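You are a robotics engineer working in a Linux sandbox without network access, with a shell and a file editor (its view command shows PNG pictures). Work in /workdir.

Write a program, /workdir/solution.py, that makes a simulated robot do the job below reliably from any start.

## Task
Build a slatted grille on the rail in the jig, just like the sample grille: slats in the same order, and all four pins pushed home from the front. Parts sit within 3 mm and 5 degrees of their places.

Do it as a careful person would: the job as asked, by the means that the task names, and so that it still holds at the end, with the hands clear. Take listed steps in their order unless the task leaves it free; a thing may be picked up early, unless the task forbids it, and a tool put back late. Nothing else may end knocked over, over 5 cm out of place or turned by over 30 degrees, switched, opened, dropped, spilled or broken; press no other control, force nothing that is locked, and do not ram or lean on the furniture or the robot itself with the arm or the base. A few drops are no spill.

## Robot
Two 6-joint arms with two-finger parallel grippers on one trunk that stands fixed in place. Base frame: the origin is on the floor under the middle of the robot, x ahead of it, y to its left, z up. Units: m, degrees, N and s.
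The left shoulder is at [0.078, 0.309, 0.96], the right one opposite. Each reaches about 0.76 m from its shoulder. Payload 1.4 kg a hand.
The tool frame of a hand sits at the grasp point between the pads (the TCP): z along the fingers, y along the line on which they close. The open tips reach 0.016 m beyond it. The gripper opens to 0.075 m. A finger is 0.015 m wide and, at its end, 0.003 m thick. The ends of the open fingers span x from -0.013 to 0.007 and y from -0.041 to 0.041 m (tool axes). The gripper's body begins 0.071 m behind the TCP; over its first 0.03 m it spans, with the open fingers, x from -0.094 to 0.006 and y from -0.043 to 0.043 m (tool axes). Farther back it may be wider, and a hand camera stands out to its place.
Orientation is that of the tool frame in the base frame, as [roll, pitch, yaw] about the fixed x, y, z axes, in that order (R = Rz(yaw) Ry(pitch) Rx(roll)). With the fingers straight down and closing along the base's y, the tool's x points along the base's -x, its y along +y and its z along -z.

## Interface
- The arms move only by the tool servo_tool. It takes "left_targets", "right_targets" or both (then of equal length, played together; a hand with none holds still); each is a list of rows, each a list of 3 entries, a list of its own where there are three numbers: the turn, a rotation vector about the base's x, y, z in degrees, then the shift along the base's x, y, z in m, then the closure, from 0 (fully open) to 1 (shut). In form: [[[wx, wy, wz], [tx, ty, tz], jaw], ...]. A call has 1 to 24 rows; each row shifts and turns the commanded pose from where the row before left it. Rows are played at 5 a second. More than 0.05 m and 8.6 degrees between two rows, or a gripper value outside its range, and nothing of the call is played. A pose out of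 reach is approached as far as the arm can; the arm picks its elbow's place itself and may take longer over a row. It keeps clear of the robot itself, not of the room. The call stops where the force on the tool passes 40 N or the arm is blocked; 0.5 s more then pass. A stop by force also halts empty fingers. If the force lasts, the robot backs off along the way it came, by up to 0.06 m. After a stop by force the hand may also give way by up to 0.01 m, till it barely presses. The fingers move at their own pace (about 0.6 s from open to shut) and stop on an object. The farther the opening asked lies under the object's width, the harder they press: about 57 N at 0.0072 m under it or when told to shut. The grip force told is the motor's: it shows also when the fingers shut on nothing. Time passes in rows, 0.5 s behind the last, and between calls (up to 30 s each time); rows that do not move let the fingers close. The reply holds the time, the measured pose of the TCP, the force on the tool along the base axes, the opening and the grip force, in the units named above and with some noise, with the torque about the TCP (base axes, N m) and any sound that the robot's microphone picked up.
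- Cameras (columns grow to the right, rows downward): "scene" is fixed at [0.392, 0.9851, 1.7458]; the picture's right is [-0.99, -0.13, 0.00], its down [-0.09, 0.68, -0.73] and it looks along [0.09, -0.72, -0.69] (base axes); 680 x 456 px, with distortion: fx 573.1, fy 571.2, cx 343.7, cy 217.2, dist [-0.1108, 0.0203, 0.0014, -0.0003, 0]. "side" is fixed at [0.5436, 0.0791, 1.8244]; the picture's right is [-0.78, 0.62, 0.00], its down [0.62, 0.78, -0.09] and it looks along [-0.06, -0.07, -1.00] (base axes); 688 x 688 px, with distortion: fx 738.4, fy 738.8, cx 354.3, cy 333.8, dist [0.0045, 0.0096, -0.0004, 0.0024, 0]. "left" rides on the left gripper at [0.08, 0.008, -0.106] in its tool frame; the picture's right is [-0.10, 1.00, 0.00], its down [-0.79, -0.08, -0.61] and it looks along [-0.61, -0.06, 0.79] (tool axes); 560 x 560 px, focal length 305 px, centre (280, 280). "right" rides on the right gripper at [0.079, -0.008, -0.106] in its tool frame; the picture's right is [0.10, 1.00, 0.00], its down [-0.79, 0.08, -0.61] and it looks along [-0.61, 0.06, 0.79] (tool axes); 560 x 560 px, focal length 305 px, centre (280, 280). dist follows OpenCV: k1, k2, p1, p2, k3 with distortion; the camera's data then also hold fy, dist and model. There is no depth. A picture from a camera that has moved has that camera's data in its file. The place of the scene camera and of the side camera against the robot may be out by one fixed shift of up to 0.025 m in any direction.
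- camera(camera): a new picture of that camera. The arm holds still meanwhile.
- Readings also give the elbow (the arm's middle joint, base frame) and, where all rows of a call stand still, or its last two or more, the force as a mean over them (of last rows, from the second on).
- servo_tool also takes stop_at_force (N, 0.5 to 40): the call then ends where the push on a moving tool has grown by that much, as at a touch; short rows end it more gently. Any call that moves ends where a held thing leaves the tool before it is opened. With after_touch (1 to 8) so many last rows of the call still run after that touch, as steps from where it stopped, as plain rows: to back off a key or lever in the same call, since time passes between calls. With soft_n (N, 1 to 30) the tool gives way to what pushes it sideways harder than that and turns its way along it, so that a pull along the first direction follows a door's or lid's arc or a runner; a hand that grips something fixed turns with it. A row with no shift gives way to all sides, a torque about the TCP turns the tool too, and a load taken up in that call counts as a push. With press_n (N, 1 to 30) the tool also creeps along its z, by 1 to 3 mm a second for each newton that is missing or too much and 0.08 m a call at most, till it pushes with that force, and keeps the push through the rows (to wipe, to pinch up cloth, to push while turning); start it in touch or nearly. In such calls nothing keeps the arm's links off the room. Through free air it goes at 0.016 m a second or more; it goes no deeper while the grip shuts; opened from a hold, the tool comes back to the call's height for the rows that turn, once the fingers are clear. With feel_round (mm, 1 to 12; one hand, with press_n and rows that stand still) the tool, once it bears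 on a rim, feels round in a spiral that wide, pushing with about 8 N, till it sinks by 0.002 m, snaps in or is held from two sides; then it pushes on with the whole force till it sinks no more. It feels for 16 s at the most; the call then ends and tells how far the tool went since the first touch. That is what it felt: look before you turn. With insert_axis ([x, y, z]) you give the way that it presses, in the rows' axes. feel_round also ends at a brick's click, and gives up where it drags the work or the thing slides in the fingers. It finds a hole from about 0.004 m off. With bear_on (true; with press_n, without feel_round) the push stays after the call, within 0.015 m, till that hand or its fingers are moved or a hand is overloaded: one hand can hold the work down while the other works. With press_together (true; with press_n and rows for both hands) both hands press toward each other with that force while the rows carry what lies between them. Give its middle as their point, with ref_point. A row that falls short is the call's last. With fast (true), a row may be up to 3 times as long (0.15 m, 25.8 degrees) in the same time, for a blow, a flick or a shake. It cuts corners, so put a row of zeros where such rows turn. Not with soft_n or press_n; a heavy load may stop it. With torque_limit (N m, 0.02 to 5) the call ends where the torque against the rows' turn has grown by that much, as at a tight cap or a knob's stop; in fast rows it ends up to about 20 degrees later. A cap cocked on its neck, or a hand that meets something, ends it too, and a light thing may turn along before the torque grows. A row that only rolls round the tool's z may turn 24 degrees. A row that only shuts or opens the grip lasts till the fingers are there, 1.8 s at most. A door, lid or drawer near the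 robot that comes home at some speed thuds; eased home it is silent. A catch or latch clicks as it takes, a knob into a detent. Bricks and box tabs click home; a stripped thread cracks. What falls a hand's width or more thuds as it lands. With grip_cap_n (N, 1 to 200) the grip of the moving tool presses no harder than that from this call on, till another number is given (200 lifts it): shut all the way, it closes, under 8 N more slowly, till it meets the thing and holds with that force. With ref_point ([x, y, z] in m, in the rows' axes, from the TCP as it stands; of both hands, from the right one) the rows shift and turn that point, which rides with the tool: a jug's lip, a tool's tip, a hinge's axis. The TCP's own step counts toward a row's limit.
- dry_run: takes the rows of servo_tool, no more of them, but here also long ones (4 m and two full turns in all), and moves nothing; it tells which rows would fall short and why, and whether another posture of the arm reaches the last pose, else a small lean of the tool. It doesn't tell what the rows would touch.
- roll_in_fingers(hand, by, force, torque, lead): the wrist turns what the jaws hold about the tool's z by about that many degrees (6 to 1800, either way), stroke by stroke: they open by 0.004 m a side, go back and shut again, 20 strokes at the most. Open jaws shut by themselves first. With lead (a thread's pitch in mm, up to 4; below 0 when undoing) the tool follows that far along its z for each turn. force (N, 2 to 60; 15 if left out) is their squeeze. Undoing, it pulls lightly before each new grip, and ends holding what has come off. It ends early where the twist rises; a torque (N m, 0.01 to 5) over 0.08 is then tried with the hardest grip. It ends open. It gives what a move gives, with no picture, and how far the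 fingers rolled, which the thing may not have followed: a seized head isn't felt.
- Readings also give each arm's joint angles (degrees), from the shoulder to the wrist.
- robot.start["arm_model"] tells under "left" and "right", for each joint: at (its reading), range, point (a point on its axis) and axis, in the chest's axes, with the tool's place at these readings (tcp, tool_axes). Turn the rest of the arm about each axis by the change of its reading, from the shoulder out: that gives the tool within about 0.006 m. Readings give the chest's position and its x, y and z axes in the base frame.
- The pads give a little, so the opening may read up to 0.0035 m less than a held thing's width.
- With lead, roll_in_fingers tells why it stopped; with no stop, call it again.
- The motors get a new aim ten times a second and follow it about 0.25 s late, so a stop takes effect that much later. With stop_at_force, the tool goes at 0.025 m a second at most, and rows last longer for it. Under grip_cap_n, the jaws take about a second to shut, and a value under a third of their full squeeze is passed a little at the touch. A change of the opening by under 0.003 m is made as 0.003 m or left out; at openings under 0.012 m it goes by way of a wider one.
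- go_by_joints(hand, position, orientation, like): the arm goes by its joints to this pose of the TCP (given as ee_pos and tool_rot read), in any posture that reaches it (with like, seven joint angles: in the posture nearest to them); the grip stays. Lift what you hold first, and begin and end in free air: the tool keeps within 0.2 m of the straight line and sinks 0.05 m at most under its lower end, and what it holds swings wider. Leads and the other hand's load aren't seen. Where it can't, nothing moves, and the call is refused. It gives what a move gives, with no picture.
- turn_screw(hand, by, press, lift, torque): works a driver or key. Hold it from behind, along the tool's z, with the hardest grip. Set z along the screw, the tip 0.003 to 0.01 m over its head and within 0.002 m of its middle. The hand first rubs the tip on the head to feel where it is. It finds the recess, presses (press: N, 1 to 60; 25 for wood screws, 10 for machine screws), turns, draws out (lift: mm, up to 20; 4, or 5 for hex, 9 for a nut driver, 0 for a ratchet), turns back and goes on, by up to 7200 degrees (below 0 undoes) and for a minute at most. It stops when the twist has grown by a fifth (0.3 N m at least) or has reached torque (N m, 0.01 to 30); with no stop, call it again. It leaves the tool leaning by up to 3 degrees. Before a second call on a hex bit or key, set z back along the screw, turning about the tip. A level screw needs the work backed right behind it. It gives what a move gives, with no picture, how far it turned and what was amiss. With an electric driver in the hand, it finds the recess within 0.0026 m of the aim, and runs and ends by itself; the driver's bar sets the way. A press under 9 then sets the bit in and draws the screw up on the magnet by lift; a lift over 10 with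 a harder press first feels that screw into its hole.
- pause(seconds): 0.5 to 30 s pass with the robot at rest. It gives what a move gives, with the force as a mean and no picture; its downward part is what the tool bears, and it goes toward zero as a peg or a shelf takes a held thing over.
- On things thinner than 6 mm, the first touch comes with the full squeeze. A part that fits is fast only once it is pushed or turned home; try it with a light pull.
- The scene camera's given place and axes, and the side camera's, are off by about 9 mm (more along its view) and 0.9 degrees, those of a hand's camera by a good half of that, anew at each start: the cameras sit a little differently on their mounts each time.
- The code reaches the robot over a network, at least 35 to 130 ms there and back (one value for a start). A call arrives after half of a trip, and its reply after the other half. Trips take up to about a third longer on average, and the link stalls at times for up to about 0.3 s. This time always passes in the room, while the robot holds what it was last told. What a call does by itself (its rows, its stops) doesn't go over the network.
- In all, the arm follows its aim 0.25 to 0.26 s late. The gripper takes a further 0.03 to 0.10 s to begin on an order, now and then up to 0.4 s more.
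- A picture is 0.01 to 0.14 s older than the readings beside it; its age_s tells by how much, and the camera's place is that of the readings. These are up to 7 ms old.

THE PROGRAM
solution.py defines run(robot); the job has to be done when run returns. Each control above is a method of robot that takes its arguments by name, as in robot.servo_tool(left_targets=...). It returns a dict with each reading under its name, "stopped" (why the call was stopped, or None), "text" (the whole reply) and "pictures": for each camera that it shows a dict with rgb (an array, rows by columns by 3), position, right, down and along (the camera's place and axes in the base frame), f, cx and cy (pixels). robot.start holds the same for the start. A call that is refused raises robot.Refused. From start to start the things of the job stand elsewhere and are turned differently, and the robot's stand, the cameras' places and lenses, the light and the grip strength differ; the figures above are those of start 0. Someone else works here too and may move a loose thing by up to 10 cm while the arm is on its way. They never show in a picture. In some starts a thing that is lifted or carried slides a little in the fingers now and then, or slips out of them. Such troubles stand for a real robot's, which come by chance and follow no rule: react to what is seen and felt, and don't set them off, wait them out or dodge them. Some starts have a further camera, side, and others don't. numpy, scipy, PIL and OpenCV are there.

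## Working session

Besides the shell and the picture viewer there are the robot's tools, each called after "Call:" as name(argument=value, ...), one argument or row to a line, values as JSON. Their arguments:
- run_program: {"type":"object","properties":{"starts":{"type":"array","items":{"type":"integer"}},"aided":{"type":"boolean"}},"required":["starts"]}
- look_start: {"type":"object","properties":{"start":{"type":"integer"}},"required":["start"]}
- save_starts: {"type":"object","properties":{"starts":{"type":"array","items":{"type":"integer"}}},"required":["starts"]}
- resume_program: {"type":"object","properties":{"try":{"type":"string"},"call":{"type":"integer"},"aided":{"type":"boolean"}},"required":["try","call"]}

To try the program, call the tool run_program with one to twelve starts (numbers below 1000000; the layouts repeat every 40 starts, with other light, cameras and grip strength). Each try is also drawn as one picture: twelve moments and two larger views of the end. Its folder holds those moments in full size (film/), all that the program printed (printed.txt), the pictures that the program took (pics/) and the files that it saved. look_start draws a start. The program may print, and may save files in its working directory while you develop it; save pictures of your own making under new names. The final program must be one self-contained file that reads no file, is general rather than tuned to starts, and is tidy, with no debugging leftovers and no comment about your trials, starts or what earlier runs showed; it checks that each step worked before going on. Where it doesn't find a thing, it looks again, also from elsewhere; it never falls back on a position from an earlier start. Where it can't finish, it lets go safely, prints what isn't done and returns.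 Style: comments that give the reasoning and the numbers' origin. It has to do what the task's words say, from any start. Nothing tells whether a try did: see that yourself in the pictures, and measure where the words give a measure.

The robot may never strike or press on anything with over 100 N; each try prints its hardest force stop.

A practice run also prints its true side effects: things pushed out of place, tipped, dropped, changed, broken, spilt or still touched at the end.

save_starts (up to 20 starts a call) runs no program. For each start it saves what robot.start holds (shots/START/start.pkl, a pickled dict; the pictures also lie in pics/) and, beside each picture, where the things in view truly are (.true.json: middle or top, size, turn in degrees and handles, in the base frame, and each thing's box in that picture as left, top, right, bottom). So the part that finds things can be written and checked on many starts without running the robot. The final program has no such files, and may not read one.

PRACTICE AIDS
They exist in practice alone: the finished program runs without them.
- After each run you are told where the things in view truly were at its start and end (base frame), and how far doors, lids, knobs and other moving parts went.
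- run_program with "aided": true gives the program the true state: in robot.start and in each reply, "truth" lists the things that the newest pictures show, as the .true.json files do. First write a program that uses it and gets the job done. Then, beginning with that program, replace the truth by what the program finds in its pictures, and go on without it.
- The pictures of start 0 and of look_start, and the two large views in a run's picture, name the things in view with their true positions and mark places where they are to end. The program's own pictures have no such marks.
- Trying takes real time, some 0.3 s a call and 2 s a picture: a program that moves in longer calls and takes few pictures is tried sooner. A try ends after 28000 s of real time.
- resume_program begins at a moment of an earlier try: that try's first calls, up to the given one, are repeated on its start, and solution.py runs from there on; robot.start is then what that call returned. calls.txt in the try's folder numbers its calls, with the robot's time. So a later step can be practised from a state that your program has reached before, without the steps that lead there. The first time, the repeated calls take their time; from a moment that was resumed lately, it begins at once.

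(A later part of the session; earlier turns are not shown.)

```bash
cd /workdir && cat src/55_find.py src/60_space.py src/75_survey.py
```

```text
# ----------------------------------------------------------------------------
# Finding a thing whose place is unknown, by the colours on both sides of its outline
# ----------------------------------------------------------------------------

def carried(T, points):
    """at() for many poses."""
    return np.einsum("hij,nj->hni", T[:, :3, :3], points, optimize=True) + T[:, None, :3, 3]


class Scan:
    """Scores poses of a kind of thing in frozen shots. Pixels that show the robot, or a known
    thing of the colour that is looked for, tell nothing."""

    COARSE = 4  # px to a cell of the map of known things

    def __init__(self, shots):
        self.shots, self.taken = shots, []
        for shot in shots:
            columns, rows = (np.arange(self.COARSE / 2, n, self.COARSE) for n in shot.size)
            cells = np.stack(np.meshgrid(columns, rows), -1)
            self.taken.append(cast(shot, shot.scenery, cells.reshape(-1, 2))[1].reshape(cells.shape[:2]))

    def colours(self, number, T, points, material):
        """How well the points suit their material in a shot, and whether they are in view."""
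        shot, taken = self.shots[number], self.taken[number]
        pixels = shot.project(carried(inv(shot.place()) @ T, points))
        u, v = np.moveaxis(np.clip(pixels, 0, shot.size - 1).astype(int) // self.COARSE, -1, 0)
        known = taken[v, u]
        return shot.suit(material, pixels), shot.holds(pixels) & (known != ROBOT) & (known != material)

    def filled(self, shape, T):
        """A quick test: has the thing's core the right colour wherever it is in view?"""
        core = [(solid.corners.mean(0) * 0.6 + corner * 0.4, solid.material)
                for solid in shape.solids for corner in solid.corners[::len(solid.corners) // 4 + 1]]
        points, material = map(np.array, zip(*core))
        suits, valid = np.swapaxes([self.colours(n, T, points, material) for n in range(len(self.shots))], 0, 1)
        return np.sum(suits * valid, (0, 2)) / (np.sum(valid, (0, 2)) + 0.5)

    def shown(self, shape, T):
        """The share of the thing's edges that is in view in the best of the shots."""
        return max(self.colours(n, T[None], shape.points, ROBOT)[1].mean() for n in range(len(self.shots)))

    def shade(self, kind, T):
        """Beech and walnut have one hue, but walnut is darker than the fixtures' pine. Gives the
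        log of that ratio, in the shot where the thing glints least."""
        corners = kind.shape.solids[0].corners
        core = at(T, corners.mean(0) + np.outer(np.linspace(-0.6, 0.6, 9), Y * corners[:, 1].max()))
        shades = [colour_at(shot, core)[0] - np.log(np.percentile(shot.soft[shot.suits[PINE] > 0.8, 0], 60))
                  for shot in self.shots if np.sum(shot.suits[PINE] > 0.8) > 200]
        return min((shade for shade in shades if not np.isnan(shade)), default=-0.4)

    def outlined(self, shape, T, gap):
        """The share of the outline with the thing's colour inside it and another outside."""
        plain = np.flatnonzero(shape.lines[shape.line_of, 14] < 0)
        i = plain[np.linspace(0, len(plain) - 1, 70).astype(int)]
        lines, points = shape.lines[shape.line_of[i]], shape.points[i]
        material, outward = lines[:, 13].astype(int), unit(lines[:, 6:9] + lines[:, 9:12])
        inward = min(gap, 0.7 * np.ptp(shape.corners, axis=0).min())
        hits = count = 0
        for number, shot in enumerate(self.shots):
            eye = np.einsum("hji,hj->hi", T[:, :3, :3], shot.place()[:3, 3] - T[:, :3, 3])
            front1, front2 = (eye @ n.T > np.sum(points * n, 1) for n in (lines[:, 6:9], lines[:, 9:12]))
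            inside, valid = self.colours(number, T, points - inward * outward, material)
            outside, beyond = self.colours(number, T, points + gap * outward, material)
            use = (front1 != front2) & valid
            hits += np.sum(use * inside * (1 - np.where(beyond, outside, 0.3)), 1)
            count += np.sum(use + 0.15 * (front1 != front2), 1) / 1.15
        return hits / np.maximum(count, 1)

    def on_bench(self, kind, area, most):
        """The likeliest poses of a thing at rest in an area ((x, y) low and high), best first."""
        shape = kind.rough
        size = np.sort(np.ptp(shape.corners, axis=0))
        step = np.clip(size[1] / 3, 4 * MM, 12 * MM)
        turn = min(2.5 * step / size[2], 0.5)
        spots = np.mgrid[area[0][0]:area[1][0]:step, area[0][1]:area[1][1]:step].reshape(2, -1).T
        spots = poses(np.c_[spots, np.full(len(spots), BENCH)], np.zeros(3))
        found = []
        for rest in kind.rests:
            first = shape.solids[0]
            middle = at(rest, first.corners.mean(0))[None] * Z
            suit = [np.prod(self.colours(n, spots, middle, first.material), 0) for n in range(len(self.shots))]
            likely = spots[np.argsort(-np.sum(suit, 0)[:, 0])[:min(np.sum(np.max(suit, 0) > 0.3), 2000)]]
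            T = (likely[:, None] @ poses(np.zeros(3), np.outer(np.arange(0, 2 * np.pi, turn), Z)) @ rest)
            T = T.reshape(-1, 4, 4)
            T = T[np.argsort(-self.filled(shape, T))[:12000]]
            score = self.outlined(shape, T, step)
            for _ in range(most):
                if score.max(initial=0) > 0.2:
                    best = T[score.argmax()]
                    score[np.linalg.norm(T[:, :3, 3] - best[:3, 3], axis=1) < size[2] / 5] = 0
                    found.append(self.climb(shape, best, step, turn))
        return sorted(found, key=lambda entry: -entry[0])[:most]

    def by_screws(self, kind, most):
        """Like on_bench(), for a fixture: it is turned about each blue spot that may be its screw."""
        shot, eye = self.shots[0], self.shots[0].place()[:3, 3]
        blue = np.log(shot.rgb[..., 2] + 4) - np.log(shot.rgb[..., 0] + 4)
        spot = (cv2.GaussianBlur(blue, (0, 0), 1.5) - cv2.GaussianBlur(blue, (0, 0), 4)) \
            * cv2.GaussianBlur(shot.suits[PINE], (0, 0), 5) * (0.3 + shot.suits[BLUE])
        v, u = np.nonzero((spot == cv2.dilate(spot, np.ones((9, 9)))) & (spot > 0.01))
        rays = shot.rays(np.c_[u, v][np.argsort(-spot[v, u])[:16]]) @ shot.place()[:3, :3].T
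        turns, found = np.outer(np.arange(0, 360, 2) * DEG, Z), []
        for ray in rays[rays[:, 2] < -0.1]:
            T = np.vstack([poses(eye + ray * (BENCH + screw[2] - eye[2]) / ray[2], turns) @ pose(-screw)
                           for screw in kind.shape.screws if screw[0] < 0])
            score = self.outlined(kind.rough, T, 8 * MM)
            found.append((score.max(), T[score.argmax()]))
        return sorted(found, key=lambda entry: -entry[0])[:most]

    def climb(self, shape, T, step, turn):
        moves = np.array(list(itertools.product((0, -1, 1), repeat=3)))
        for scale in (0.5, 0.5, 0.5, 0.25, 0.25, 0.12):
            tries = poses(T[:3, 3] + moves * (1, 1, 0) * step * scale, moves * Z * turn * scale) \
                @ pose(rotation=T[:3, :3])
            score = (self.outlined(shape, tries, step) + self.outlined(shape, tries, step / 2.5)) / 2
            T = tries[score.argmax()]
        return score.max(), T


def colour_at(shot, points):
    """The median log colour over the last axis of the points, of those that aren't hidden;
    NaN where all are."""
    seen = at(inv(shot.place()), points).reshape(-1, 3)
    pixels = shot.project(seen)
    clear = shot.holds(pixels) & (cast(shot, shot.scenery, pixels)[0] > seen[:, 2] - 4 * MM)
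    u, v = np.clip(np.rint(pixels), 0, shot.size - 1).astype(int).T
    colours = np.ma.array(np.log(shot.rgb[v, u] + 4), mask=np.repeat(~clear, 3)).reshape(np.shape(points))
    return np.ma.median(colours, -2).filled(np.nan)


def read_slats(shot, T):
    """The sample's slats from the bottom up, and the least contrast that this order rests on
    (0 or less: no order fits). Against the stiles beside them, white slats are bluer and walnut
    ones darker; the order is the one that puts those slats where that is most so."""
    heights = np.arange(2 * SHOULDER - 1) + RAIL_TOP + 0.5
    slats, stiles = (colour_at(shot, at(T, [[np.array([x, y, z]) * MM for y in across] for z in heights]))
                     for x, across in ((-3, range(-55, 56, 10)), (-9, (-91, -83, 83, 91))))
    change = slats - stiles
    if np.isnan(change).any():
        return None, 0
    signs = {WHITE: change[:, 2] - change[:, 0], WALNUT: -change[:, 1], BEECH: 0 * heights}
    totals = {material: np.r_[0, np.cumsum(sign)] for material, sign in signs.items()}

    def bands(order):
        tops = np.cumsum([SLAT_WIDTH[material] for material in order])
        return zip(order, np.r_[0, tops], tops)

    orders = ([WHITE if i in white else WALNUT if i in dark else BEECH for i in range(11)]
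              for white in itertools.combinations(range(11), SLAT_COUNT[WHITE])
              for dark in itertools.combinations(set(range(11)) - set(white), SLAT_COUNT[WALNUT]))
    order = max(orders, key=lambda order: sum(totals[m][b] - totals[m][a] for m, a, b in bands(order)))
    contrasts = []
    for material in (WHITE, WALNUT):
        means = np.array([signs[material][a + 3:b - 3].mean() for _, a, b in bands(order)])
        contrasts.append(means[np.equal(order, material)].min() - means[np.not_equal(order, material)].max())
    return order, min(contrasts)


# ----------------------------------------------------------------------------
# Free space and paths through it
# ----------------------------------------------------------------------------

class Space:
    """The bench and a scene of shapes to keep clear of."""

    def __init__(self, scene):
        self.solids = [(solid, inv(T)) for shape, T in scene for solid in shape.solids]
        corners = [at(T, solid.corners) for shape, T in scene for solid in shape.solids]
        self.low = np.reshape([points.min(0) for points in corners], (-1, 3))
        self.high = np.reshape([points.max(0) for points in corners], (-1, 3))

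    def near(self, points, reach):
        return np.flatnonzero(np.maximum(self.low - points.max(0), points.min(0) - self.high).max(1) < reach)

    def clearance(self, shapes, enough, bench=BENCH):
        """The least gap to the shapes, up to enough."""
        least = enough
        for shape, T in shapes:
            corners = at(T, shape.corners)
            least = min(least, corners[:, 2].min() - bench)
            for solid in shape.solids if len(self.near(corners, least)) else ():
                for i in self.near(at(T, solid.corners), least):
                    other, back = self.solids[i]
                    relative = back @ T
                    least = min(least, other.distance(solid.probes, relative),
                                solid.distance(other.probes, inv(relative)))
            if least < -5 * MM:
                break
        return least


class Route:
    """A path for one arm in joint space: straight if that is free, else by two random trees
    that grow toward each other (RRT-Connect), shortened afterwards."""

    MARGIN = 16 * MM  # the moving arm strays from its path by up to a centimetre

    def __init__(self, arm, space, start, goal, random):
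        self.arm, self.space, self.random = arm, space, random
        self.ends = [(q, self.gap(q)) for q in (start, goal)]

    def gap(self, q):
        return self.arm.clearance(self.space, q, 60 * MM)

    def spare(self, q):
        """Ends may lie closer to things than the margin; it grows with the way from them."""
        return self.gap(q) - min(self.MARGIN, *(gap - 2 * MM + 0.08 * stride(q, end) for end, gap in self.ends))

    def advance(self, a, b):
        """The share of the straight way from a to b that is free."""
        done = share = 0.0
        while done < 1:
            spare = self.spare(a + share * (b - a))
            if spare < 0:
                break
            done, share = share, min(1.0, share + (spare + 8 * MM) / (stride(a, b) + 1e-9))
        return done

    def find(self):
        (start, _), (goal, _) = self.ends
        if self.advance(start, goal) == 1:
            return [start, goal]
        trees = [[[start]], [[goal]]]  # each a list of paths from its root
        for attempt in range(300):
            aim = start + self.random.random() * (goal - start) + (0, -0.2, -0.1, 0, 0, 0) \
                + self.random.normal(size=6) * self.random.uniform(0.03, 0.2) / np.maximum(Arm.LEVERS, 0.3)
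            aim = np.clip(aim, self.arm.low + 0.2, self.arm.high - 0.2)
            halves = []
            for tree in trees[::(-1) ** attempt]:
                path = min(tree, key=lambda path: stride(path[-1], aim))
                share = self.advance(path[-1], aim)
                aim = path[-1] + (share if share == 1 else 0.8 * share) * (aim - path[-1])
                halves.append(path + [aim])
                if share > 0:
                    tree.append(halves[-1])
            if share == 1:
                first, second = halves[::(-1) ** attempt]
                return self.shorten(first + second[-2::-1])
        return None

    def shorten(self, path):
        for _ in range(25):
            if len(path) > 2:
                i, j = np.sort(self.random.choice(len(path) - 1, 2, replace=False))
                a, b = (path[k] + self.random.random() * (path[k + 1] - path[k]) for k in (i, j))
                if self.advance(a, b) == 1:
                    path = path[:i + 1] + [a, b] + path[j + 1:]
        return path


def stride(a, b):
    """The most that the hand moves between two postures."""
    return np.abs(a - b) @ Arm.LEVERS


# ----------------------------------------------------------------------------
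# Finding the fixtures and the parts, and reading the sample
# ----------------------------------------------------------------------------

def square(middle, half):
    """Nine points over a square of the bench."""
    return [(*(np.array(step) * half + middle), BENCH) for step in itertools.product((-1, 0, 1), repeat=2)]


class Survey(Cell):
    WITHIN_REACH = ((0.15, -0.6), (0.95, 0.6))

    def find_fixtures(self):
        """Both hands look over the bench from high up, which also calibrates them."""
        # Squares of the bench (x, y toward the hand's side) and how slantwise each is seen;
        # the slanting views are for the tall sample.
        views = [(0.5, 0.05, 0.3), (0.45, 0.27, 0.2), (0.8, 0.25, 1.1), (0.58, 0.25, 0.35), (0.55, -0.05, 0.5),
                 (0.38, 0.35, 0.1), (0.7, 0.1, 0.9), (0.36, 0.1, 0.1), (0.55, 0.42, 0.3), (0.85, -0.1, 1.3)]
        for arm in self.arms:
            self.learn(self.shoot(arm, self.robot.start))
        for number, (x, y, slant) in enumerate(views):
            for arm in self.arms:
                self.view(square((x, y * arm.side), 0.17), 0.44 * np.hypot(1, slant), (-slant, 0, 1), 12,
                          [arm], self.fixtures)
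                self.survey(self.shoot(arm))
            if number >= 2 and all(fixture.known for fixture in self.fixtures):
                return self.fence_in()
        raise Trouble("not found: " + ", ".join(body.kind.name for body in self.fixtures if not body.known))

    def survey(self, shot):
        """Spots the fixtures in a shot and learns from it. Known ones are looked for afresh too,
        since an arm that is not yet calibrated may be centimetres out."""
        self.freeze(shot, without=self.fixtures)
        guesses = {}
        for kind in (JIG, RACK, BLOCK, SAMPLE):
            scan = Scan([shot])
            rough = scan.on_bench(kind, self.WITHIN_REACH, 5) if kind is SAMPLE else scan.by_screws(kind, 5)
            fits = [(*polish([shot], kind, T, doubt(12, 3)), T, score) for score, T in rough if score > 0.3]
            for fitted, agreement, _, T, score in sorted(fits, key=lambda entry: -entry[1]):
                shown = scan.shown(kind.rough, fitted)
                if agreement < 0.8 or shown < 0.7 or abs(fitted[2, 3] - BENCH) > 0.05:
                    continue
                near = [body for body in self.bodies() if norm((body.place() - fitted)[:3, 3]) < 0.09]
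                for body in near or [body for body in self.fixtures if not body.known]:
                    if body.kind is kind and body not in guesses:
                        facing = body.place()[:3, 0] if body.known else X
                        fitted = max(fitted @ kind.same, key=lambda T: T[:3, 0] @ facing)
                        if not body.known:
                            flat = pose([*fitted[:2, 3], BENCH], rot(Z * np.arctan2(fitted[1, 0], fitted[0, 0])))
                            body.put(flat, doubt((60, 60, 0), (0, 0, 10)))
                        log("spot", kind.name, round(score, 2), round(agreement, 2), round(shown, 2), fitted[:3, 3].round(2))  #DBG
                        guesses[body] = inv(shot.place()) @ fitted
                        shot.scenery.append((kind.shape, guesses[body]))
                        break
        if guesses:
            self.learn(shot, guesses)

    def fence_in(self):
        """The job's own patch of the bench is that round its fixtures. Beside and behind it
        other things may stand, so the arms stay high there."""
        corners = np.vstack([at(body.place(), body.shape.corners) for body in self.fixtures])[:, :2]
        self.patch = corners.min(0) - 0.05, corners.max(0) + 0.05
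        (near, right), (far, left) = np.divide(self.patch, MM)
        top = BENCH / MM
        self.unknown = Shape().bulk((far, far + 300), 1000, (0, 1600), ANY)
        for edge, way in ((left, 1), (right, -1)):
            self.unknown.bulk((near, far), (edge, edge + way * 150), (0, top + 90), ANY)
            self.unknown.bulk((near, far), (edge + way * 150, edge + way * 600), (0, top + 280), ANY)
        self.unknown.done()

    def read_sample(self):
        """The order of the slats, once two clear views agree on it."""
        face = np.array(list(itertools.product([-9], (-90, 0, 90), (RAIL_TOP, 170, 260)))) * MM
        readings = []
        for side in (0.3, -0.3, 0, 0.5, -0.5):
            T = self.sample.place()
            arm = self.view(at(T, face), 0.3, T[:3, :3] @ (-1, side, 0.4), 15, of=[self.sample])
            order, contrast = read_slats(self.look(arm), self.sample.place())
            log("sample", order, contrast)  #DBG
            if contrast > 0.1:
                if order in readings:
                    return order
                readings.append(order)
        raise Trouble("the sample's slats can't be told apart")

    def missing(self, kind):
        return [part for part in self.parts if part.kind is kind and not part.known]

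    def find_parts(self):
        kinds = list(dict.fromkeys(part.kind for part in self.parts))
        for fixture in self.racks + [self.block]:
            points = at(fixture.place(), fixture.shape.solids[0].corners * (0.9, 1.2, 2))
            shots = [self.look(self.view(points, 0.24, way, 15, of=[fixture]))
                     for way in ((-0.7, 0.35, 1), (-0.5, -0.35, 1))]
            if fixture in self.racks:
                fixture.shape = BARE_RACK
            self.spot_seated(shots, kinds, [fixture])
        if not self.search(kinds, self.jig.place()[:2, 3] - (0.12, 0), lambda: all(p.known for p in self.parts)):
            raise Trouble("not found: " + ", ".join(part.kind.name for part in self.parts if not part.known))

    def search(self, kinds, near, enough):
        """Goes over the bench square by square, from near a point outward, till enough() holds.
        Two views of each square tell a thing's height, and so a slat from a stile."""
        low, high = self.patch
        middles = [low + (high - low) * (x, y) for x in (0.25, 0.72) for y in (0.2, 0.5, 0.8)]
        middles = [near] + sorted(middles, key=lambda middle: norm(middle - near))
        for ways in (((-0.6, 0.4, 1), (-0.3, -0.4, 1)), ((0.1, 0.2, 1), (-0.9, -0.1, 1))):
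            for middle in middles:
                shots = [self.look(self.view(square(middle, 0.12), 0.3, way, 18, of=self.bodies())) for way in ways]
                self.spot_seated(shots, kinds, self.fixtures)
                self.spot_loose(shots, kinds, np.clip([middle - 0.25, middle + 0.25], low - 0.05, high + 0.05))
                if enough():
                    return True
        return False

    def seats(self, kind):
        """Where a fixture holds this kind of part: the fixture, the pose and its play."""
        if kind is PIN:
            return [(self.block, pose(np.array([0, y, 21]) * MM), doubt((0.5, 0.5, 1), (2, 2, 0))) for y in SOCKETS]
        if kind in SLATS.values():
            height = kind.rests[1][2, 3] + 8 * MM
            return [(rack, pose((x * MM, 0, height)), doubt((0.7, 8, 0.3), (0.2, 4, 0.4)))
                    for rack in self.racks for x in SLOTS]
        return []

    def spot_seated(self, shots, kinds, fixtures):
        scan = Scan([self.freeze(shot) for shot in shots])
        options = []
        for kind in filter(self.missing, kinds):
            for fixture, seat, play in self.seats(kind):
                slides = np.outer(np.linspace(-3, 3, 17) * np.sqrt(play[1, 1]), Y)
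                T = fixture.place() @ seat @ poses(slides, np.zeros(3))
                rough = scan.outlined(kind.shape, T, 3 * MM) - np.abs(slides[:, 1])
                if fixture in fixtures and rough.max() > 0.2 and self.vacant(kind, T[8], fixture):
                    options += [(kind, T[i], play, fixture) for i in {8, rough.argmax()}]
        self.accept(scan, options, 0.45)

    def spot_loose(self, shots, kinds, area):
        scan = Scan([self.freeze(shot) for shot in shots])
        options = []
        for kind in filter(self.missing, kinds):
            for rough, T in scan.on_bench(kind, area, 4):
                for T in (T, T @ UPSIDE_DOWN)[:1 + (kind in (STILE, RAIL))] if rough > 0.35 else ():
                    options.append((kind, T, doubt((4, 4, 0.4), (0.4, 0.4, 3), level(T)), None))
        self.accept(scan, options, 0.7)

    def vacant(self, kind, T, parent):
        others = [body for body in self.bodies() if body is not parent]
        gap = Space([(body.shape, body.place()) for body in others]).clearance([(kind.shape, T)], 0, bench=0)
        return gap > -1.5 * MM and not any(
            solid.distance(np.zeros((1, 3)), inv(body.place()) @ T) < MM
            for body in others for solid in body.shape.solids)

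    def accept(self, scan, options, enough):
        """Takes the options that fit best, as long as their places are vacant."""
        fitted = []
        for kind, T, play, parent in options:
            T, agreement, weakest = polish(scan.shots, kind, T, play)
            material = kind.shape.solids[0].material
            score = agreement if kind is PIN else (agreement + weakest) / 2
            shade = scan.shade(kind, T)
            score -= 0.3 * {BEECH: ramp(shade, -0.3, -0.8), WALNUT: ramp(shade, -0.6, 0), WHITE: 0}[material]
            fitted.append((score, kind, T, play, parent))
            if score > enough - .15: log("  opt", kind.name, np.round([score, agreement, weakest, shade], 2), T[:3, 3].round(3))  #DBG
        for score, kind, T, play, parent in sorted(fitted, key=lambda entry: -entry[0]):
            if score > enough and self.missing(kind) and self.vacant(kind, T, parent):
                log("part", kind.name, round(score, 2), T[:3, 3].round(3))  #DBG
                self.missing(kind)[0].put(T, play, parent)
```

```bash
cd /workdir && cat src/70_cell.py src/85_build.py
```

```text
# ----------------------------------------------------------------------------
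# The robot at its bench: moving and looking
# ----------------------------------------------------------------------------

class Trouble(Exception):
    """A step didn't work as it should have."""


class Cell:
    """The two arms and what they know of the things on the bench."""

    ROWS = 24                # a call's limit
    ROW = (0.04, 8 * DEG)    # a little under a row's limits
    SHAKE = np.array([1, 1, -1, 1, -1, 1])  # the joints' shares in a shake
    AJAR = 6 * MM            # nearly shut, the fingers hide least
    ROOM = 7 * DEG           # kept from the joints' ends, for corrections

    def __init__(self, robot):
        self.robot, self.belief = robot, Belief()
        self.random = np.random.default_rng(0)
        self.arms = [Arm(name, robot.start, self.belief) for name in ("left", "right")]
        self.fixtures = [Body(kind, self.belief) for kind in (JIG, SAMPLE, RACK, RACK, BLOCK)]
        self.jig, self.sample, *self.racks, self.block = self.fixtures
        slats = [SLATS[material] for material, count in SLAT_COUNT.items() for _ in range(count)]
        self.parts = [Body(kind, self.belief) for kind in [STILE, STILE, RAIL] + slats + [PIN] * 4]
        # The plate that carries the arms, and until the bench is surveyed, all that may stand on it.
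        self.plate = Shape().bulk((-300, 130), 520, (0, 880), ROBOT).done()
        self.unknown = Shape().bulk((420, 1200), 900, (0, 1050), ANY).bulk((0, 420), 900, (0, 950), ANY).done()

    def other(self, arm):
        return self.arms[arm is self.arms[0]]

    def bodies(self):
        return [body for body in self.fixtures + self.parts if body.known]

    def space(self, arm, alone=False, without=()):
        """What the arm must not touch; alone leaves out the other arm and what that holds."""
        other = self.other(arm)
        scene = [(body.shape, body.place()) for body in self.bodies()
                 if body is not arm.held and body not in without and not (alone and body is other.held)]
        scene += [(self.plate, np.eye(4)), (self.unknown, np.eye(4))]
        return Space(scene + ([] if alone else other.shapes(other.q, other.width)))

    # --- moving

    def take(self, reply):
        self.reply = reply
        for arm in self.arms:
            arm.take(reply)

    def play(self, arm, postures):
        """Plays one row for each posture. Tells whether all were played without a stop."""
        commands = [arm.command]
        for q in np.clip(postures, arm.low + DEG, arm.high - DEG):
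            twist = twist_between(commands[-1], arm.as_read(q)).reshape(2, 3)
            count = int((np.linalg.norm(twist, axis=1) / self.ROW).max() / 1.05) + 1
            commands += list(between(commands[-1], arm.as_read(q), np.arange(1, count + 1) / count))
        rows = [[(rotvec(b[:3, :3] @ a[:3, :3].T) / DEG).tolist(), (b - a)[:3, 3].tolist(),
                 1 - float(arm.opening / FULL_OPENING)] for a, b in zip(commands, commands[1:])]
        for first in range(0, len(rows), self.ROWS):
            self.take(self.robot.servo_tool(**{arm.name + "_targets": rows[first:first + self.ROWS]}))
            arm.command = commands[min(first + self.ROWS, len(rows))]
            log_move(self, arm, len(rows[first:first + self.ROWS]))  #DBG
            if self.reply["stopped"]:
                arm.command = arm.read_pose(self.reply)  # a stop sets the command to the reading
                arm.droop = arm.lean = np.zeros(6)
                return False
        return True

    def paced(self, arm, path, pace=1.0):
        """Postures along a path, from the commanded one on, each a row's length from the last."""
        path = [arm.angles(arm.command), *path]
        fine = np.vstack([np.linspace(a, b, int(stride(a, b) / (5 * MM)) + 2) for a, b in zip(path, path[1:])])
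        tools = [arm.as_read(q) for q in fine]
        steps = np.array([twist_between(a, b) for a, b in zip(tools, tools[1:])]).reshape(-1, 2, 3)
        rows = np.r_[0, np.cumsum((np.linalg.norm(steps, axis=2) / self.ROW).max(1))] / pace
        # Shorter rows at both ends, so that the arm starts and stops gently.
        speeds = np.r_[0.5, np.ones(max(0, math.ceil(rows[-1] - 1.25))), 0.5, 0.25]
        marks = np.cumsum(speeds) / speeds.sum() * rows[-1]
        return list(np.transpose([np.interp(marks, rows, angles) for angles in fine.T]))

    def travel(self, arm, goal, ask=True):
        """Takes the arm to a posture, round all that is known; the other arm may be asked to make way."""
        ask = ask and not self.other(arm).held
        for attempt in range(1 + ask):
            space = self.space(arm)
            free = arm.clearance(space, goal, 3 * MM) > min(
                2 * MM, arm.clearance(self.space(arm, alone=True), goal, 3 * MM) - MM)
            path = Route(arm, space, arm.q, goal, self.random).find() if free else None
            if path:
                arm.droop = arm.lean = np.zeros(6)
                if not self.play(arm, self.paced(arm, path[1:])) or stride(arm.q, goal) > 0.05:
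                    raise Trouble(f"the {arm.name} arm was stopped on its way")
                return
            if attempt < ask:
                self.park(self.other(arm))
        checkpoint(self, ("noway", arm.name, goal.round(4).tolist()))  #DBG
        raise Trouble(f"no free way for the {arm.name} arm")

    def park(self, arm):
        if stride(arm.q, arm.parked) > 0.03:
            self.travel(arm, arm.parked, ask=False)

    def make_way(self, arm, postures, width=None):
        """Parks the other arm if it is near any of these postures."""
        other = self.other(arm)
        space = Space(other.shapes(other.q, other.width))
        if any(space.clearance(arm.shapes(q, FULL_OPENING), 0.03, bench=0) < 0.03 for q in postures):
            self.park(other)

    def slide(self, arm, tools, shake=0.0, lean=0.0):
        """Plays true poses of the tool, one a row, and goes over to a new lean meanwhile. A joint
        sticks until its command is some 0.3 degrees off; shaking the commands (degrees, for each
        row) lets it creep to their mean."""
        postures, rows = arm.solve(np.array(tools)), np.arange(len(tools))
        if arm.room(postures).min() < DEG:
            raise Trouble(f"out of the {arm.name} arm's reach")
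        swing = np.multiply(shake, DEG) * (-1) ** rows
        swing[-1] = 0
        leans = arm.lean + np.outer(ramp(rows + 1, 0, min(len(rows), 6)), lean - arm.lean)
        arm.lean = leans[-1]
        return self.play(arm, postures - arm.droop + leans + np.outer(swing, self.SHAKE))

    def glide(self, arm, tool, step=8 * MM, shake=0.0):
        """Takes the tool straight to a pose, by a step a row."""
        start = arm.aim()
        count = math.ceil(apart(start, tool) / step + 0.01)
        return self.slide(arm, between(start, tool, np.arange(1, count + 1) / count), shake)

    def settle(self, arm, tool, shake=0.8):
        """Glides to a pose and stays there while a shake dies away. The droop that shows then is
        taken up in another round."""
        for _ in range(3):
            start = arm.aim()
            count = math.ceil(apart(start, tool) / (6 * MM) + 0.01)
            tools = between(start, tool, np.minimum(np.arange(1, count + 9) / count, 1))
            self.slide(arm, tools, np.r_[np.zeros(count), np.linspace(shake, 0.1, 8)])
            log("  settle", (arm.place() - tool)[:3, 3].round(4) / MM)  #DBG
            if apart(arm.place(), tool) < 2 * MM:
                break
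            arm.droop = np.clip(arm.droop + 0.8 * (arm.q - arm.solve(tool)), -DEG, DEG)

    def reach(self, arm, tool):
        """Puts the open hand round a part."""
        start = arm.aim()
        self.settle(arm, tool, 0.55)
        if norm((arm.place() - tool)[:3, 3]) > 5 * MM:
            self.glide(arm, start)
            raise Trouble(f"the {arm.name} hand met something")

    def grip(self, arm, opening):
        arm.opening = min(opening, FULL_OPENING)
        self.play(arm, [arm.angles(arm.command)])

    # --- looking

    def shoot(self, arm, reply=None):
        data = (reply or self.robot.camera(camera=arm.name))["pictures"][arm.name]
        arm.moved_to(camera_pose(data) @ inv(arm.mount))
        shot, other = Shot(data, arm), self.other(arm)
        back = inv(shot.place())
        robot = arm.shapes(arm.q, arm.width)[:3] + other.shapes(other.q, other.width)
        shot.robot = [(shape, back @ T) for shape, T in robot]
        shot.raw = data["rgb"]  #DBG
        return self.freeze(shot)

    def freeze(self, shot, without=()):
        """Fixes the shot's camera, and lets all that is known hide what is looked for in it."""
        shot.frozen = shot.place()
        shot.scenery = shot.robot
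        shot.scenery = shot.scene([body for body in self.bodies() if body not in without])
        return shot

    def learn(self, shot, guesses=()):
        """Updates the belief from a new shot. Things that aren't where they should be are left
        out, and shot.agreement tells which those are."""
        shot.frozen, shot.agreement, shot.seen = None, {}, {}
        things, amiss = [Finger(shot.arm, side) for side in (1, -1)] + self.bodies(), []
        if not shot.arm.sighted:
            self.sight_fingers(shot, things[:2])
        if not guesses:
            self.admit_surprise(shot, things)
        while things:
            shot.scenery = shot.robot[2:]
            shot.scenery = shot.scene(amiss)
            fit = Fit(self.belief, [shot], things, {key: guesses[key] for key in guesses if key in things})
            shot.agreement.update(fit.agreement)
            shot.seen.update(fit.seen)
            wrong = [thing for thing in things if fit.seen[thing] > 0 and fit.agreement[thing] < 0.4]
            if not wrong:
                fit.keep()
                break
            fit.undo()
            amiss += wrong
            things = [thing for thing in things if thing not in wrong]
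        log_shot(self, shot, fit)  #DBG
        return self.freeze(shot)

    def sight_fingers(self, shot, fingers):
        """A camera may sit a centimetre off its place, too far for one fit; so several start
        from places round it."""
        arm, usual = shot.arm, shot.arm.state
        shot.scenery = []

        def agreement(shift):
            arm.state = usual.copy()
            arm.state[Arm.MOUNT, :3] += np.multiply(shift, MM)
            fit = Fit(self.belief, [shot], fingers)
            fit.undo()
            return min(fit.agreement.values()) - 0.003 * norm(shift)

        arm.sighted = agreement(max(itertools.product((0, -6, 6), (0, -6, 6), (0, -9, 9)), key=agreement)) > 0.8
        if not arm.sighted:
            arm.state = usual

    def admit_surprise(self, shot, things):
        """In a posture unlike the earlier ones, the arm may be farther out than the belief allows.
        If the picture agrees better with such an error, the belief is widened to allow it."""
        shot.scenery, scores, cov = shot.robot[2:], [], self.belief.cov.copy()
        while len(scores) < 2 and max(scores, default=0) < 0.88:
            if scores:
                self.belief.loosen(shot.arm.index[Arm.WANDER], np.diag(Arm.SURPRISE ** 2))
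            fit = Fit(self.belief, [shot], things)
            fit.undo()
            scores.append(fit.overall(things[2:]))
        if scores[-1] < scores[0] + 0.04:
            self.belief.cov = cov
        else:  #DBG
            log("  SURPRISE", np.round(scores, 2))  #DBG

    def look(self, arm):
        return self.learn(self.shoot(arm))

    def viewpoints(self, arm, points, distance, toward, leeway):
        """Postures from which the camera has the points in its picture, with their costs: for
        straying from the distance and from the direction toward the camera, and for the way there."""
        count = 12000
        turns = Rotation.random(count, self.random).as_rotvec()
        # The half of the picture that the fingers leave free, in focal lengths.
        aim = unit(np.c_[self.random.uniform((-0.55, -0.65), (0.55, 0.0), (count, 2)), np.ones(count)])
        far = self.random.uniform(0, 1, count) ** 2
        cameras = poses(points.mean(0), turns)
        sight = np.einsum("hij,hj->hi", cameras[:, :3, :3], aim)
        cameras[:, :3, 3] -= sight * (distance * (1 + far))[:, None]
        cost = (np.arccos(np.clip(-sight @ unit(toward), -1, 1)) / (leeway * DEG)) ** 2 + 4 * far
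        cameras, cost = cameras[cost < 12], cost[cost < 12]
        q = arm.solve(cameras @ inv(arm.lens()))
        seen = carried(np.linalg.inv(cameras), points)
        good = (arm.room(q) > 1.5 * self.ROOM) & np.all(np.abs(seen[..., :2]) < 0.85 * seen[..., 2:], (1, 2))
        return zip((cost + 1.5 * stride(q, arm.q))[good], itertools.repeat(arm), q[good])

    def view(self, points, distance, toward=Z, leeway=30, arms=None, of=(), busy=()):
        """Brings a free hand's camera to where it has a clear view of the points, which belong
        to the bodies named in of, and is clear of the other arm's busy postures. Gives that arm."""
        points = np.reshape(points, (-1, 3))
        arms = arms or [arm for arm in self.arms if not arm.held]
        options = [option for arm in arms for option in self.viewpoints(arm, points, distance, toward, leeway)]
        spaces = {arm: self.space(arm) for arm in arms}
        taken = Space([shape for q in busy for shape in self.other(arms[0]).shapes(q, FULL_OPENING)])
        scene = [(body.shape, body.place()) for body in self.bodies() if body not in of]
        best = (np.inf, None, None)
        for cost, arm, q in sorted(options, key=lambda option: option[0]):
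            if cost < best[0] and arm.clearance(spaces[arm], q, Route.MARGIN) >= Route.MARGIN \
                    and taken.clearance(arm.shapes(q, self.AJAR), 0.04, bench=0) >= 0.04:
                other, back = self.other(arm), inv(arm.place(q) @ arm.lens())
                shapes = scene + arm.shapes(q, self.AJAR)[:3] + other.shapes(other.q, other.width)
                seen = at(back, points)
                depth = cast(Pinhole(), [(shape, back @ T) for shape, T in shapes], Pinhole().project(seen))[0]
                hidden = np.mean(depth < seen[:, 2] - 5 * MM)
                best = min(best, (cost + 12 * hidden, arm, q), key=lambda option: option[0])
        _, arm, q = best
        if arm is None:
            raise Trouble("no place to look from")
        log("view", arm.name, "cost", round(best[0], 1))  #DBG
        arm.opening = self.AJAR
        self.travel(arm, q)
        return arm


# ----------------------------------------------------------------------------
# Building the grille. Places are poses on the jig, and spots are points there in mm.
# ----------------------------------------------------------------------------

STILE_TOP = RAIL_TOP + 2 * SHOULDER
GROOVE_Y = 82  # the grooves' bottoms, flush with the tenons' inner faces


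def moved(T, mm):
    return shifted(T, np.multiply(mm, MM))


def stile_place(side):
    return moved(spin(X, 90 * side), (0, side * STILE_Y, RAIL_TOP + SHOULDER))


def slat_place(kind, left, right, beyond=-1):
    """A slat with its ends' lower corners at two heights, its left end that far beyond its groove."""
    T = moved(spin(X, np.arcsin((left - right) * MM / (2 * kind.half[1])) / DEG), Z * (left + right) / 2)
    T = T @ pose(Z * kind.half[2])
    return moved(T, Y * (GROOVE_Y + beyond - at(T, kind.shape.corners)[:, 1].max() / MM))


def rail_place(left=STILE_TOP, right=STILE_TOP):
    """The top rail with the mouths of its mortises at two heights."""
    T = moved(spin(X, np.arcsin((left - right) / (2 * JOINT_Y)) / DEG), Z * (left + right) / 2)
    return T @ pose(Z * RAIL.half[2])


def pin_place(side, height):
    return moved(spin(Y, -90), (-9, side * JOINT_Y, height))


class Builder(Hands):
    def spot(self, mm):
        return at(self.jig.place(), np.multiply(mm, MM))

    def tool_for(self, part, place):
        return self.jig.place() @ np.array(place) @ inv(part.state)

    def miss(self, part, place, spots):
        """How far (mm) those bits of the part that should be at the spots are from there."""
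        T = inv(self.jig.place()) @ part.place() @ inv(place)
        return at(T, np.multiply(spots, MM)) / MM - spots

    def bring(self, part, stations, watched):
        """Fetches the part and carries it to the first station. The other hand's camera goes to
        watch some spots from its side, and both cameras measure where the part is."""
        self.fetch(part, stations)
        arm, other = part.parent, self.other(part.parent)
        self.make_way(arm, arm.solve(self.tool_for(part, stations)))
        self.travel(arm, arm.solve(self.tool_for(part, stations[0])))
        self.view(self.spot(watched), 0.16, (-0.4, other.side, 0.7), 30, [other], [part],
                  arm.solve(self.tool_for(part, stations)))
        self.check_hold(arm, other)
        return arm

    def lead(self, part, place, step=4, shake=0.3):
        self.glide(part.parent, self.tool_for(part, place), step * MM, shake)

    def bear(self, part, places, spot, force, shake=0.35):
        """Leads the part through places while it pushes at the spot."""
        arm = part.parent
        self.slide(arm, self.tool_for(part, places), shake, arm.leaning(self.spot(spot), force))

    def seek(self, part, touch, spot, force, swings, pivot=None):
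        """Works a tip of the part into its hole. At the place touch, the tip is in the hole's
        mouth, at the spot. The arm is good to 2 mm or so and a hole takes the tip from 1 mm off,
        so the tip swings about while it bears on the rim. A pivot is an end that is in already."""
        arm, way, offset = part.parent, unit(force), np.zeros(3)

        def displaced(mm):
            if pivot is None:
                return moved(touch, offset + mm)
            turn = np.cross(np.subtract(spot, pivot), offset + mm) / norm(np.subtract(spot, pivot)) ** 2
            return moved(turned(touch, turn, np.multiply(pivot, MM)), Y * (offset + mm))

        for attempt in range(6):
            if pivot is None:
                self.settle(arm, self.tool_for(part, displaced(-7 * way)))
            else:
                self.lead(part, displaced(-7 * way))
            self.bear(part, [displaced(way * mm) for mm in np.minimum(np.arange(-6, 4), 1)], spot, force)
            depth = self.miss(part, touch, spot) @ way
            log("  SEEK", attempt, offset.round(1), self.miss(part, touch, spot).round(1))  #DBG
            for size in (0.7, 1.2):
                if depth < 5:
                    angles = np.arange(24) * np.pi / 4 * (-1) ** attempt
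                    sizes = size * np.r_[np.linspace(0.4, 1, 20), 0.8, 0.5, 0.2, 0]
                    path = (np.c_[np.cos(angles), np.sin(angles)] * sizes[:, None]) @ swings
                    self.bear(part, [displaced(way + mm) for mm in path], spot, force)
                    depth = self.miss(part, touch, spot) @ way
                    log("  SWING", size, self.miss(part, touch, spot).round(1))  #DBG
            self.bear(part, [displaced(way * min(depth - 1, 8))] * 3, spot, 0.3 * way, 0)
            trail = (at(arm.place(), at(inv(arm.aim()), self.spot(spot))) - self.spot(spot)) / MM
            self.check_hold(arm, self.other(arm))
            miss = self.miss(part, touch, spot)
            log("  SEEN", miss.round(1), trail.round(1))  #DBG
            if miss @ way > 2.5 and norm(np.cross(miss, way)) < 6:
                return
            offset = np.clip(0.5 * (offset - trail + way * (trail @ way)), -3, 3)
        raise Trouble(f"the {part.kind.name} didn't go in")

    def leave(self, part, place, spare):
        """Lets go of a part at its place, and draws the hand out to the front."""
        arm = part.parent
        self.let_go(arm, spare * MM, X)
        part.put(self.jig.place() @ place, doubt(1.5, 1), self.jig).built = True
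        for eye in self.arms:
            self.look(eye)
        log("SET", part.kind.name, mmdeg(twist_between(place, part.state)))  #DBG

    def set_stile(self, part, side):
        place, mouth = stile_place(side), np.array([0, side * JOINT_Y, RAIL_TOP])
        touch = moved(place, Z * TENON)
        self.bring(part, [moved(touch, (0, -side * 18, 14)), touch, place], mouth + np.outer((0, 60, 120, 180), Z))
        self.seek(part, touch, mouth, -2.5 * Z, (4 * X, 3 * Y))
        self.lead(part, place)
        self.bear(part, [place] * 10, mouth, -8 * Z)
        self.bear(part, [place] * 4, mouth, 0 * Z)
        self.leave(part, place, 16)

    def set_slat(self, part, stack):
        place = functools.partial(slat_place, part.kind)
        top, low = STILE_TOP, max(STILE_TOP - 35, stack + 4)
        self.bring(part, [place(top + 40, top + 71, -4), place(low, top), place(stack + 7.5, stack + 7.5)],
                   [(0, y, top + z) for y in (-78, 78) for z in (0, 25)])
        self.lead(part, place(top + 12, top + 43, -4))
        self.seek(part, place(top, top + 31, 2), (0, 78, top), -2 * Z, (4 * X, 0 * Y))
        self.lead(part, place(low, top + 25, 2))
        self.lead(part, place(low, top + 12, 2))
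        self.seek(part, place(low, top, 0), (0, -79, top), -2 * Z, (4 * X, Y), (0, 78, low))
        self.lead(part, place(low, low))
        self.lead(part, place(stack + 2, stack + 2), 8)
        self.bear(part, [place(stack + 2, stack + 2)] * 6, (0, 0, stack), -1 * Z)
        log("DOWN", self.miss(part, place(stack, stack), [(0, y, stack) for y in (80, -80)]).round(1).tolist())  #DBG
        self.leave(part, place(stack, stack), 5)

    def push(self, part, spot, force):
        """Pushes with shut fingertips on a spot of a part in the grille."""
        way, local = unit(force), at(inv(part.place()), self.spot(spot))
        tools = poses(self.spot(spot), Rotation.random(8000, self.random).as_rotvec())
        tools = tools[tools[:, :3, 2] @ way > 0.4]
        # A slanting fingertip touches with its leading corner.
        corner = np.clip(4 * tools[:, :3, 0] @ way, -1, 1)
        tools = tools @ poses(-TIP.mean(0) - np.outer(corner, TIP[0] - TIP.mean(0)), np.zeros(3))
        options = []
        for arm in self.arms:
            space = self.space(arm, alone=True)
            postures = arm.solve(np.stack([shifted(tools, -way * back) for back in (4 * MM, self.HOVER)], 1))
            costs = (np.arccos(tools[:, :3, 2] @ way) / (25 * DEG)) ** 2 + self.strain(arm, postures).max(1) \
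                + stride(postures[:, 1], arm.q)
            options += itertools.islice(
                ((costs[i], arm, tools[i]) for i in cheapest(costs)
                 if arm.clearance(space, postures[i, 0], 2 * MM, 0) >= 2 * MM
                 and all(space.clearance(arm.shapes(q, 0)[2:-1], 0.01) >= 0.01 for q in postures[i])), 1)
        if not options:
            raise Trouble(f"no way to push the {part.kind.name}")
        cost, arm, tool = min(options, key=lambda option: option[0])
        log("PUSH", arm.name, round(cost, 1), tool[:3, 2].round(2), (arm.solve(tool) / DEG).round())  #DBG
        arm.opening = 0
        self.make_way(arm, [arm.solve(tool)])
        self.travel(arm, arm.solve(shifted(tool, -way * self.HOVER)))
        self.settle(arm, shifted(tool, -way * 10 * MM))
        self.look(arm)
        tool = shifted(tool, at(part.place(), local) - self.spot(spot))
        self.settle(arm, shifted(tool, -way * 4 * MM))
        self.glide(arm, tool, 2 * MM)
        for share in (0.3, 1, 0):
            self.slide(arm, [tool] * 8, 0, arm.leaning(self.spot(spot), share * force))
        self.glide(arm, shifted(tool, -way * self.HOVER))
        part.loosen(doubt(1 + 3 * np.abs(way), 1, inv(part.state)))
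        self.look(arm)

    def set_rail(self, part):
        tips = STILE_TOP + TENON
        left, right = (np.array([0, side * JOINT_Y, tips]) for side in (1, -1))
        self.bring(part, [rail_place(tips + 20, tips + 30), rail_place(STILE_TOP + 8, STILE_TOP + 8)],
                   [mouth + Z * mm for mouth in (left, right) for mm in (-15, 35)])
        self.seek(part, rail_place(tips, tips + 12), left, -2.5 * Z, (4 * X, 4 * Y))
        self.seek(part, rail_place(tips - 8, tips), right, -2.5 * Z, (4 * X, 3 * Y), left - 8 * Z)
        low = rail_place(STILE_TOP + 3, STILE_TOP + 3)
        self.lead(part, low)
        self.bear(part, [low] * 10, (0, 0, STILE_TOP), -3 * Z)
        self.bear(part, [low] * 3, (0, 0, STILE_TOP), -0.5 * Z)
        log("DOWN", self.miss(part, rail_place(), [left, right]).round(1).tolist())  #DBG
        self.leave(part, rail_place(), 5)
        self.push(part, (0, 0, STILE_TOP + 32), -12 * Z)
        log("PUSHED", self.miss(part, rail_place(), [left, right]).round(1).tolist())  #DBG

    def set_pin(self, part, side, height):
        place, mouth = pin_place(side, height), np.array([-9, side * JOINT_Y, height])
        self.bring(part, [moved(place, -40 * X), moved(place, -4 * X)], mouth - np.outer((0, 25, 45), X))
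        self.seek(part, moved(place, -17 * X), mouth, 4 * X, (4 * Y, 4 * Z))
        self.lead(part, moved(place, -5 * X))
        for force in (5, 12, 20, 28, 0):
            self.bear(part, [moved(place, -2 * X)] * 8, mouth, force * X)
            log("FORCE", force, self.miss(part, place, mouth).round(1))  #DBG
        self.leave(part, place, 8)
```

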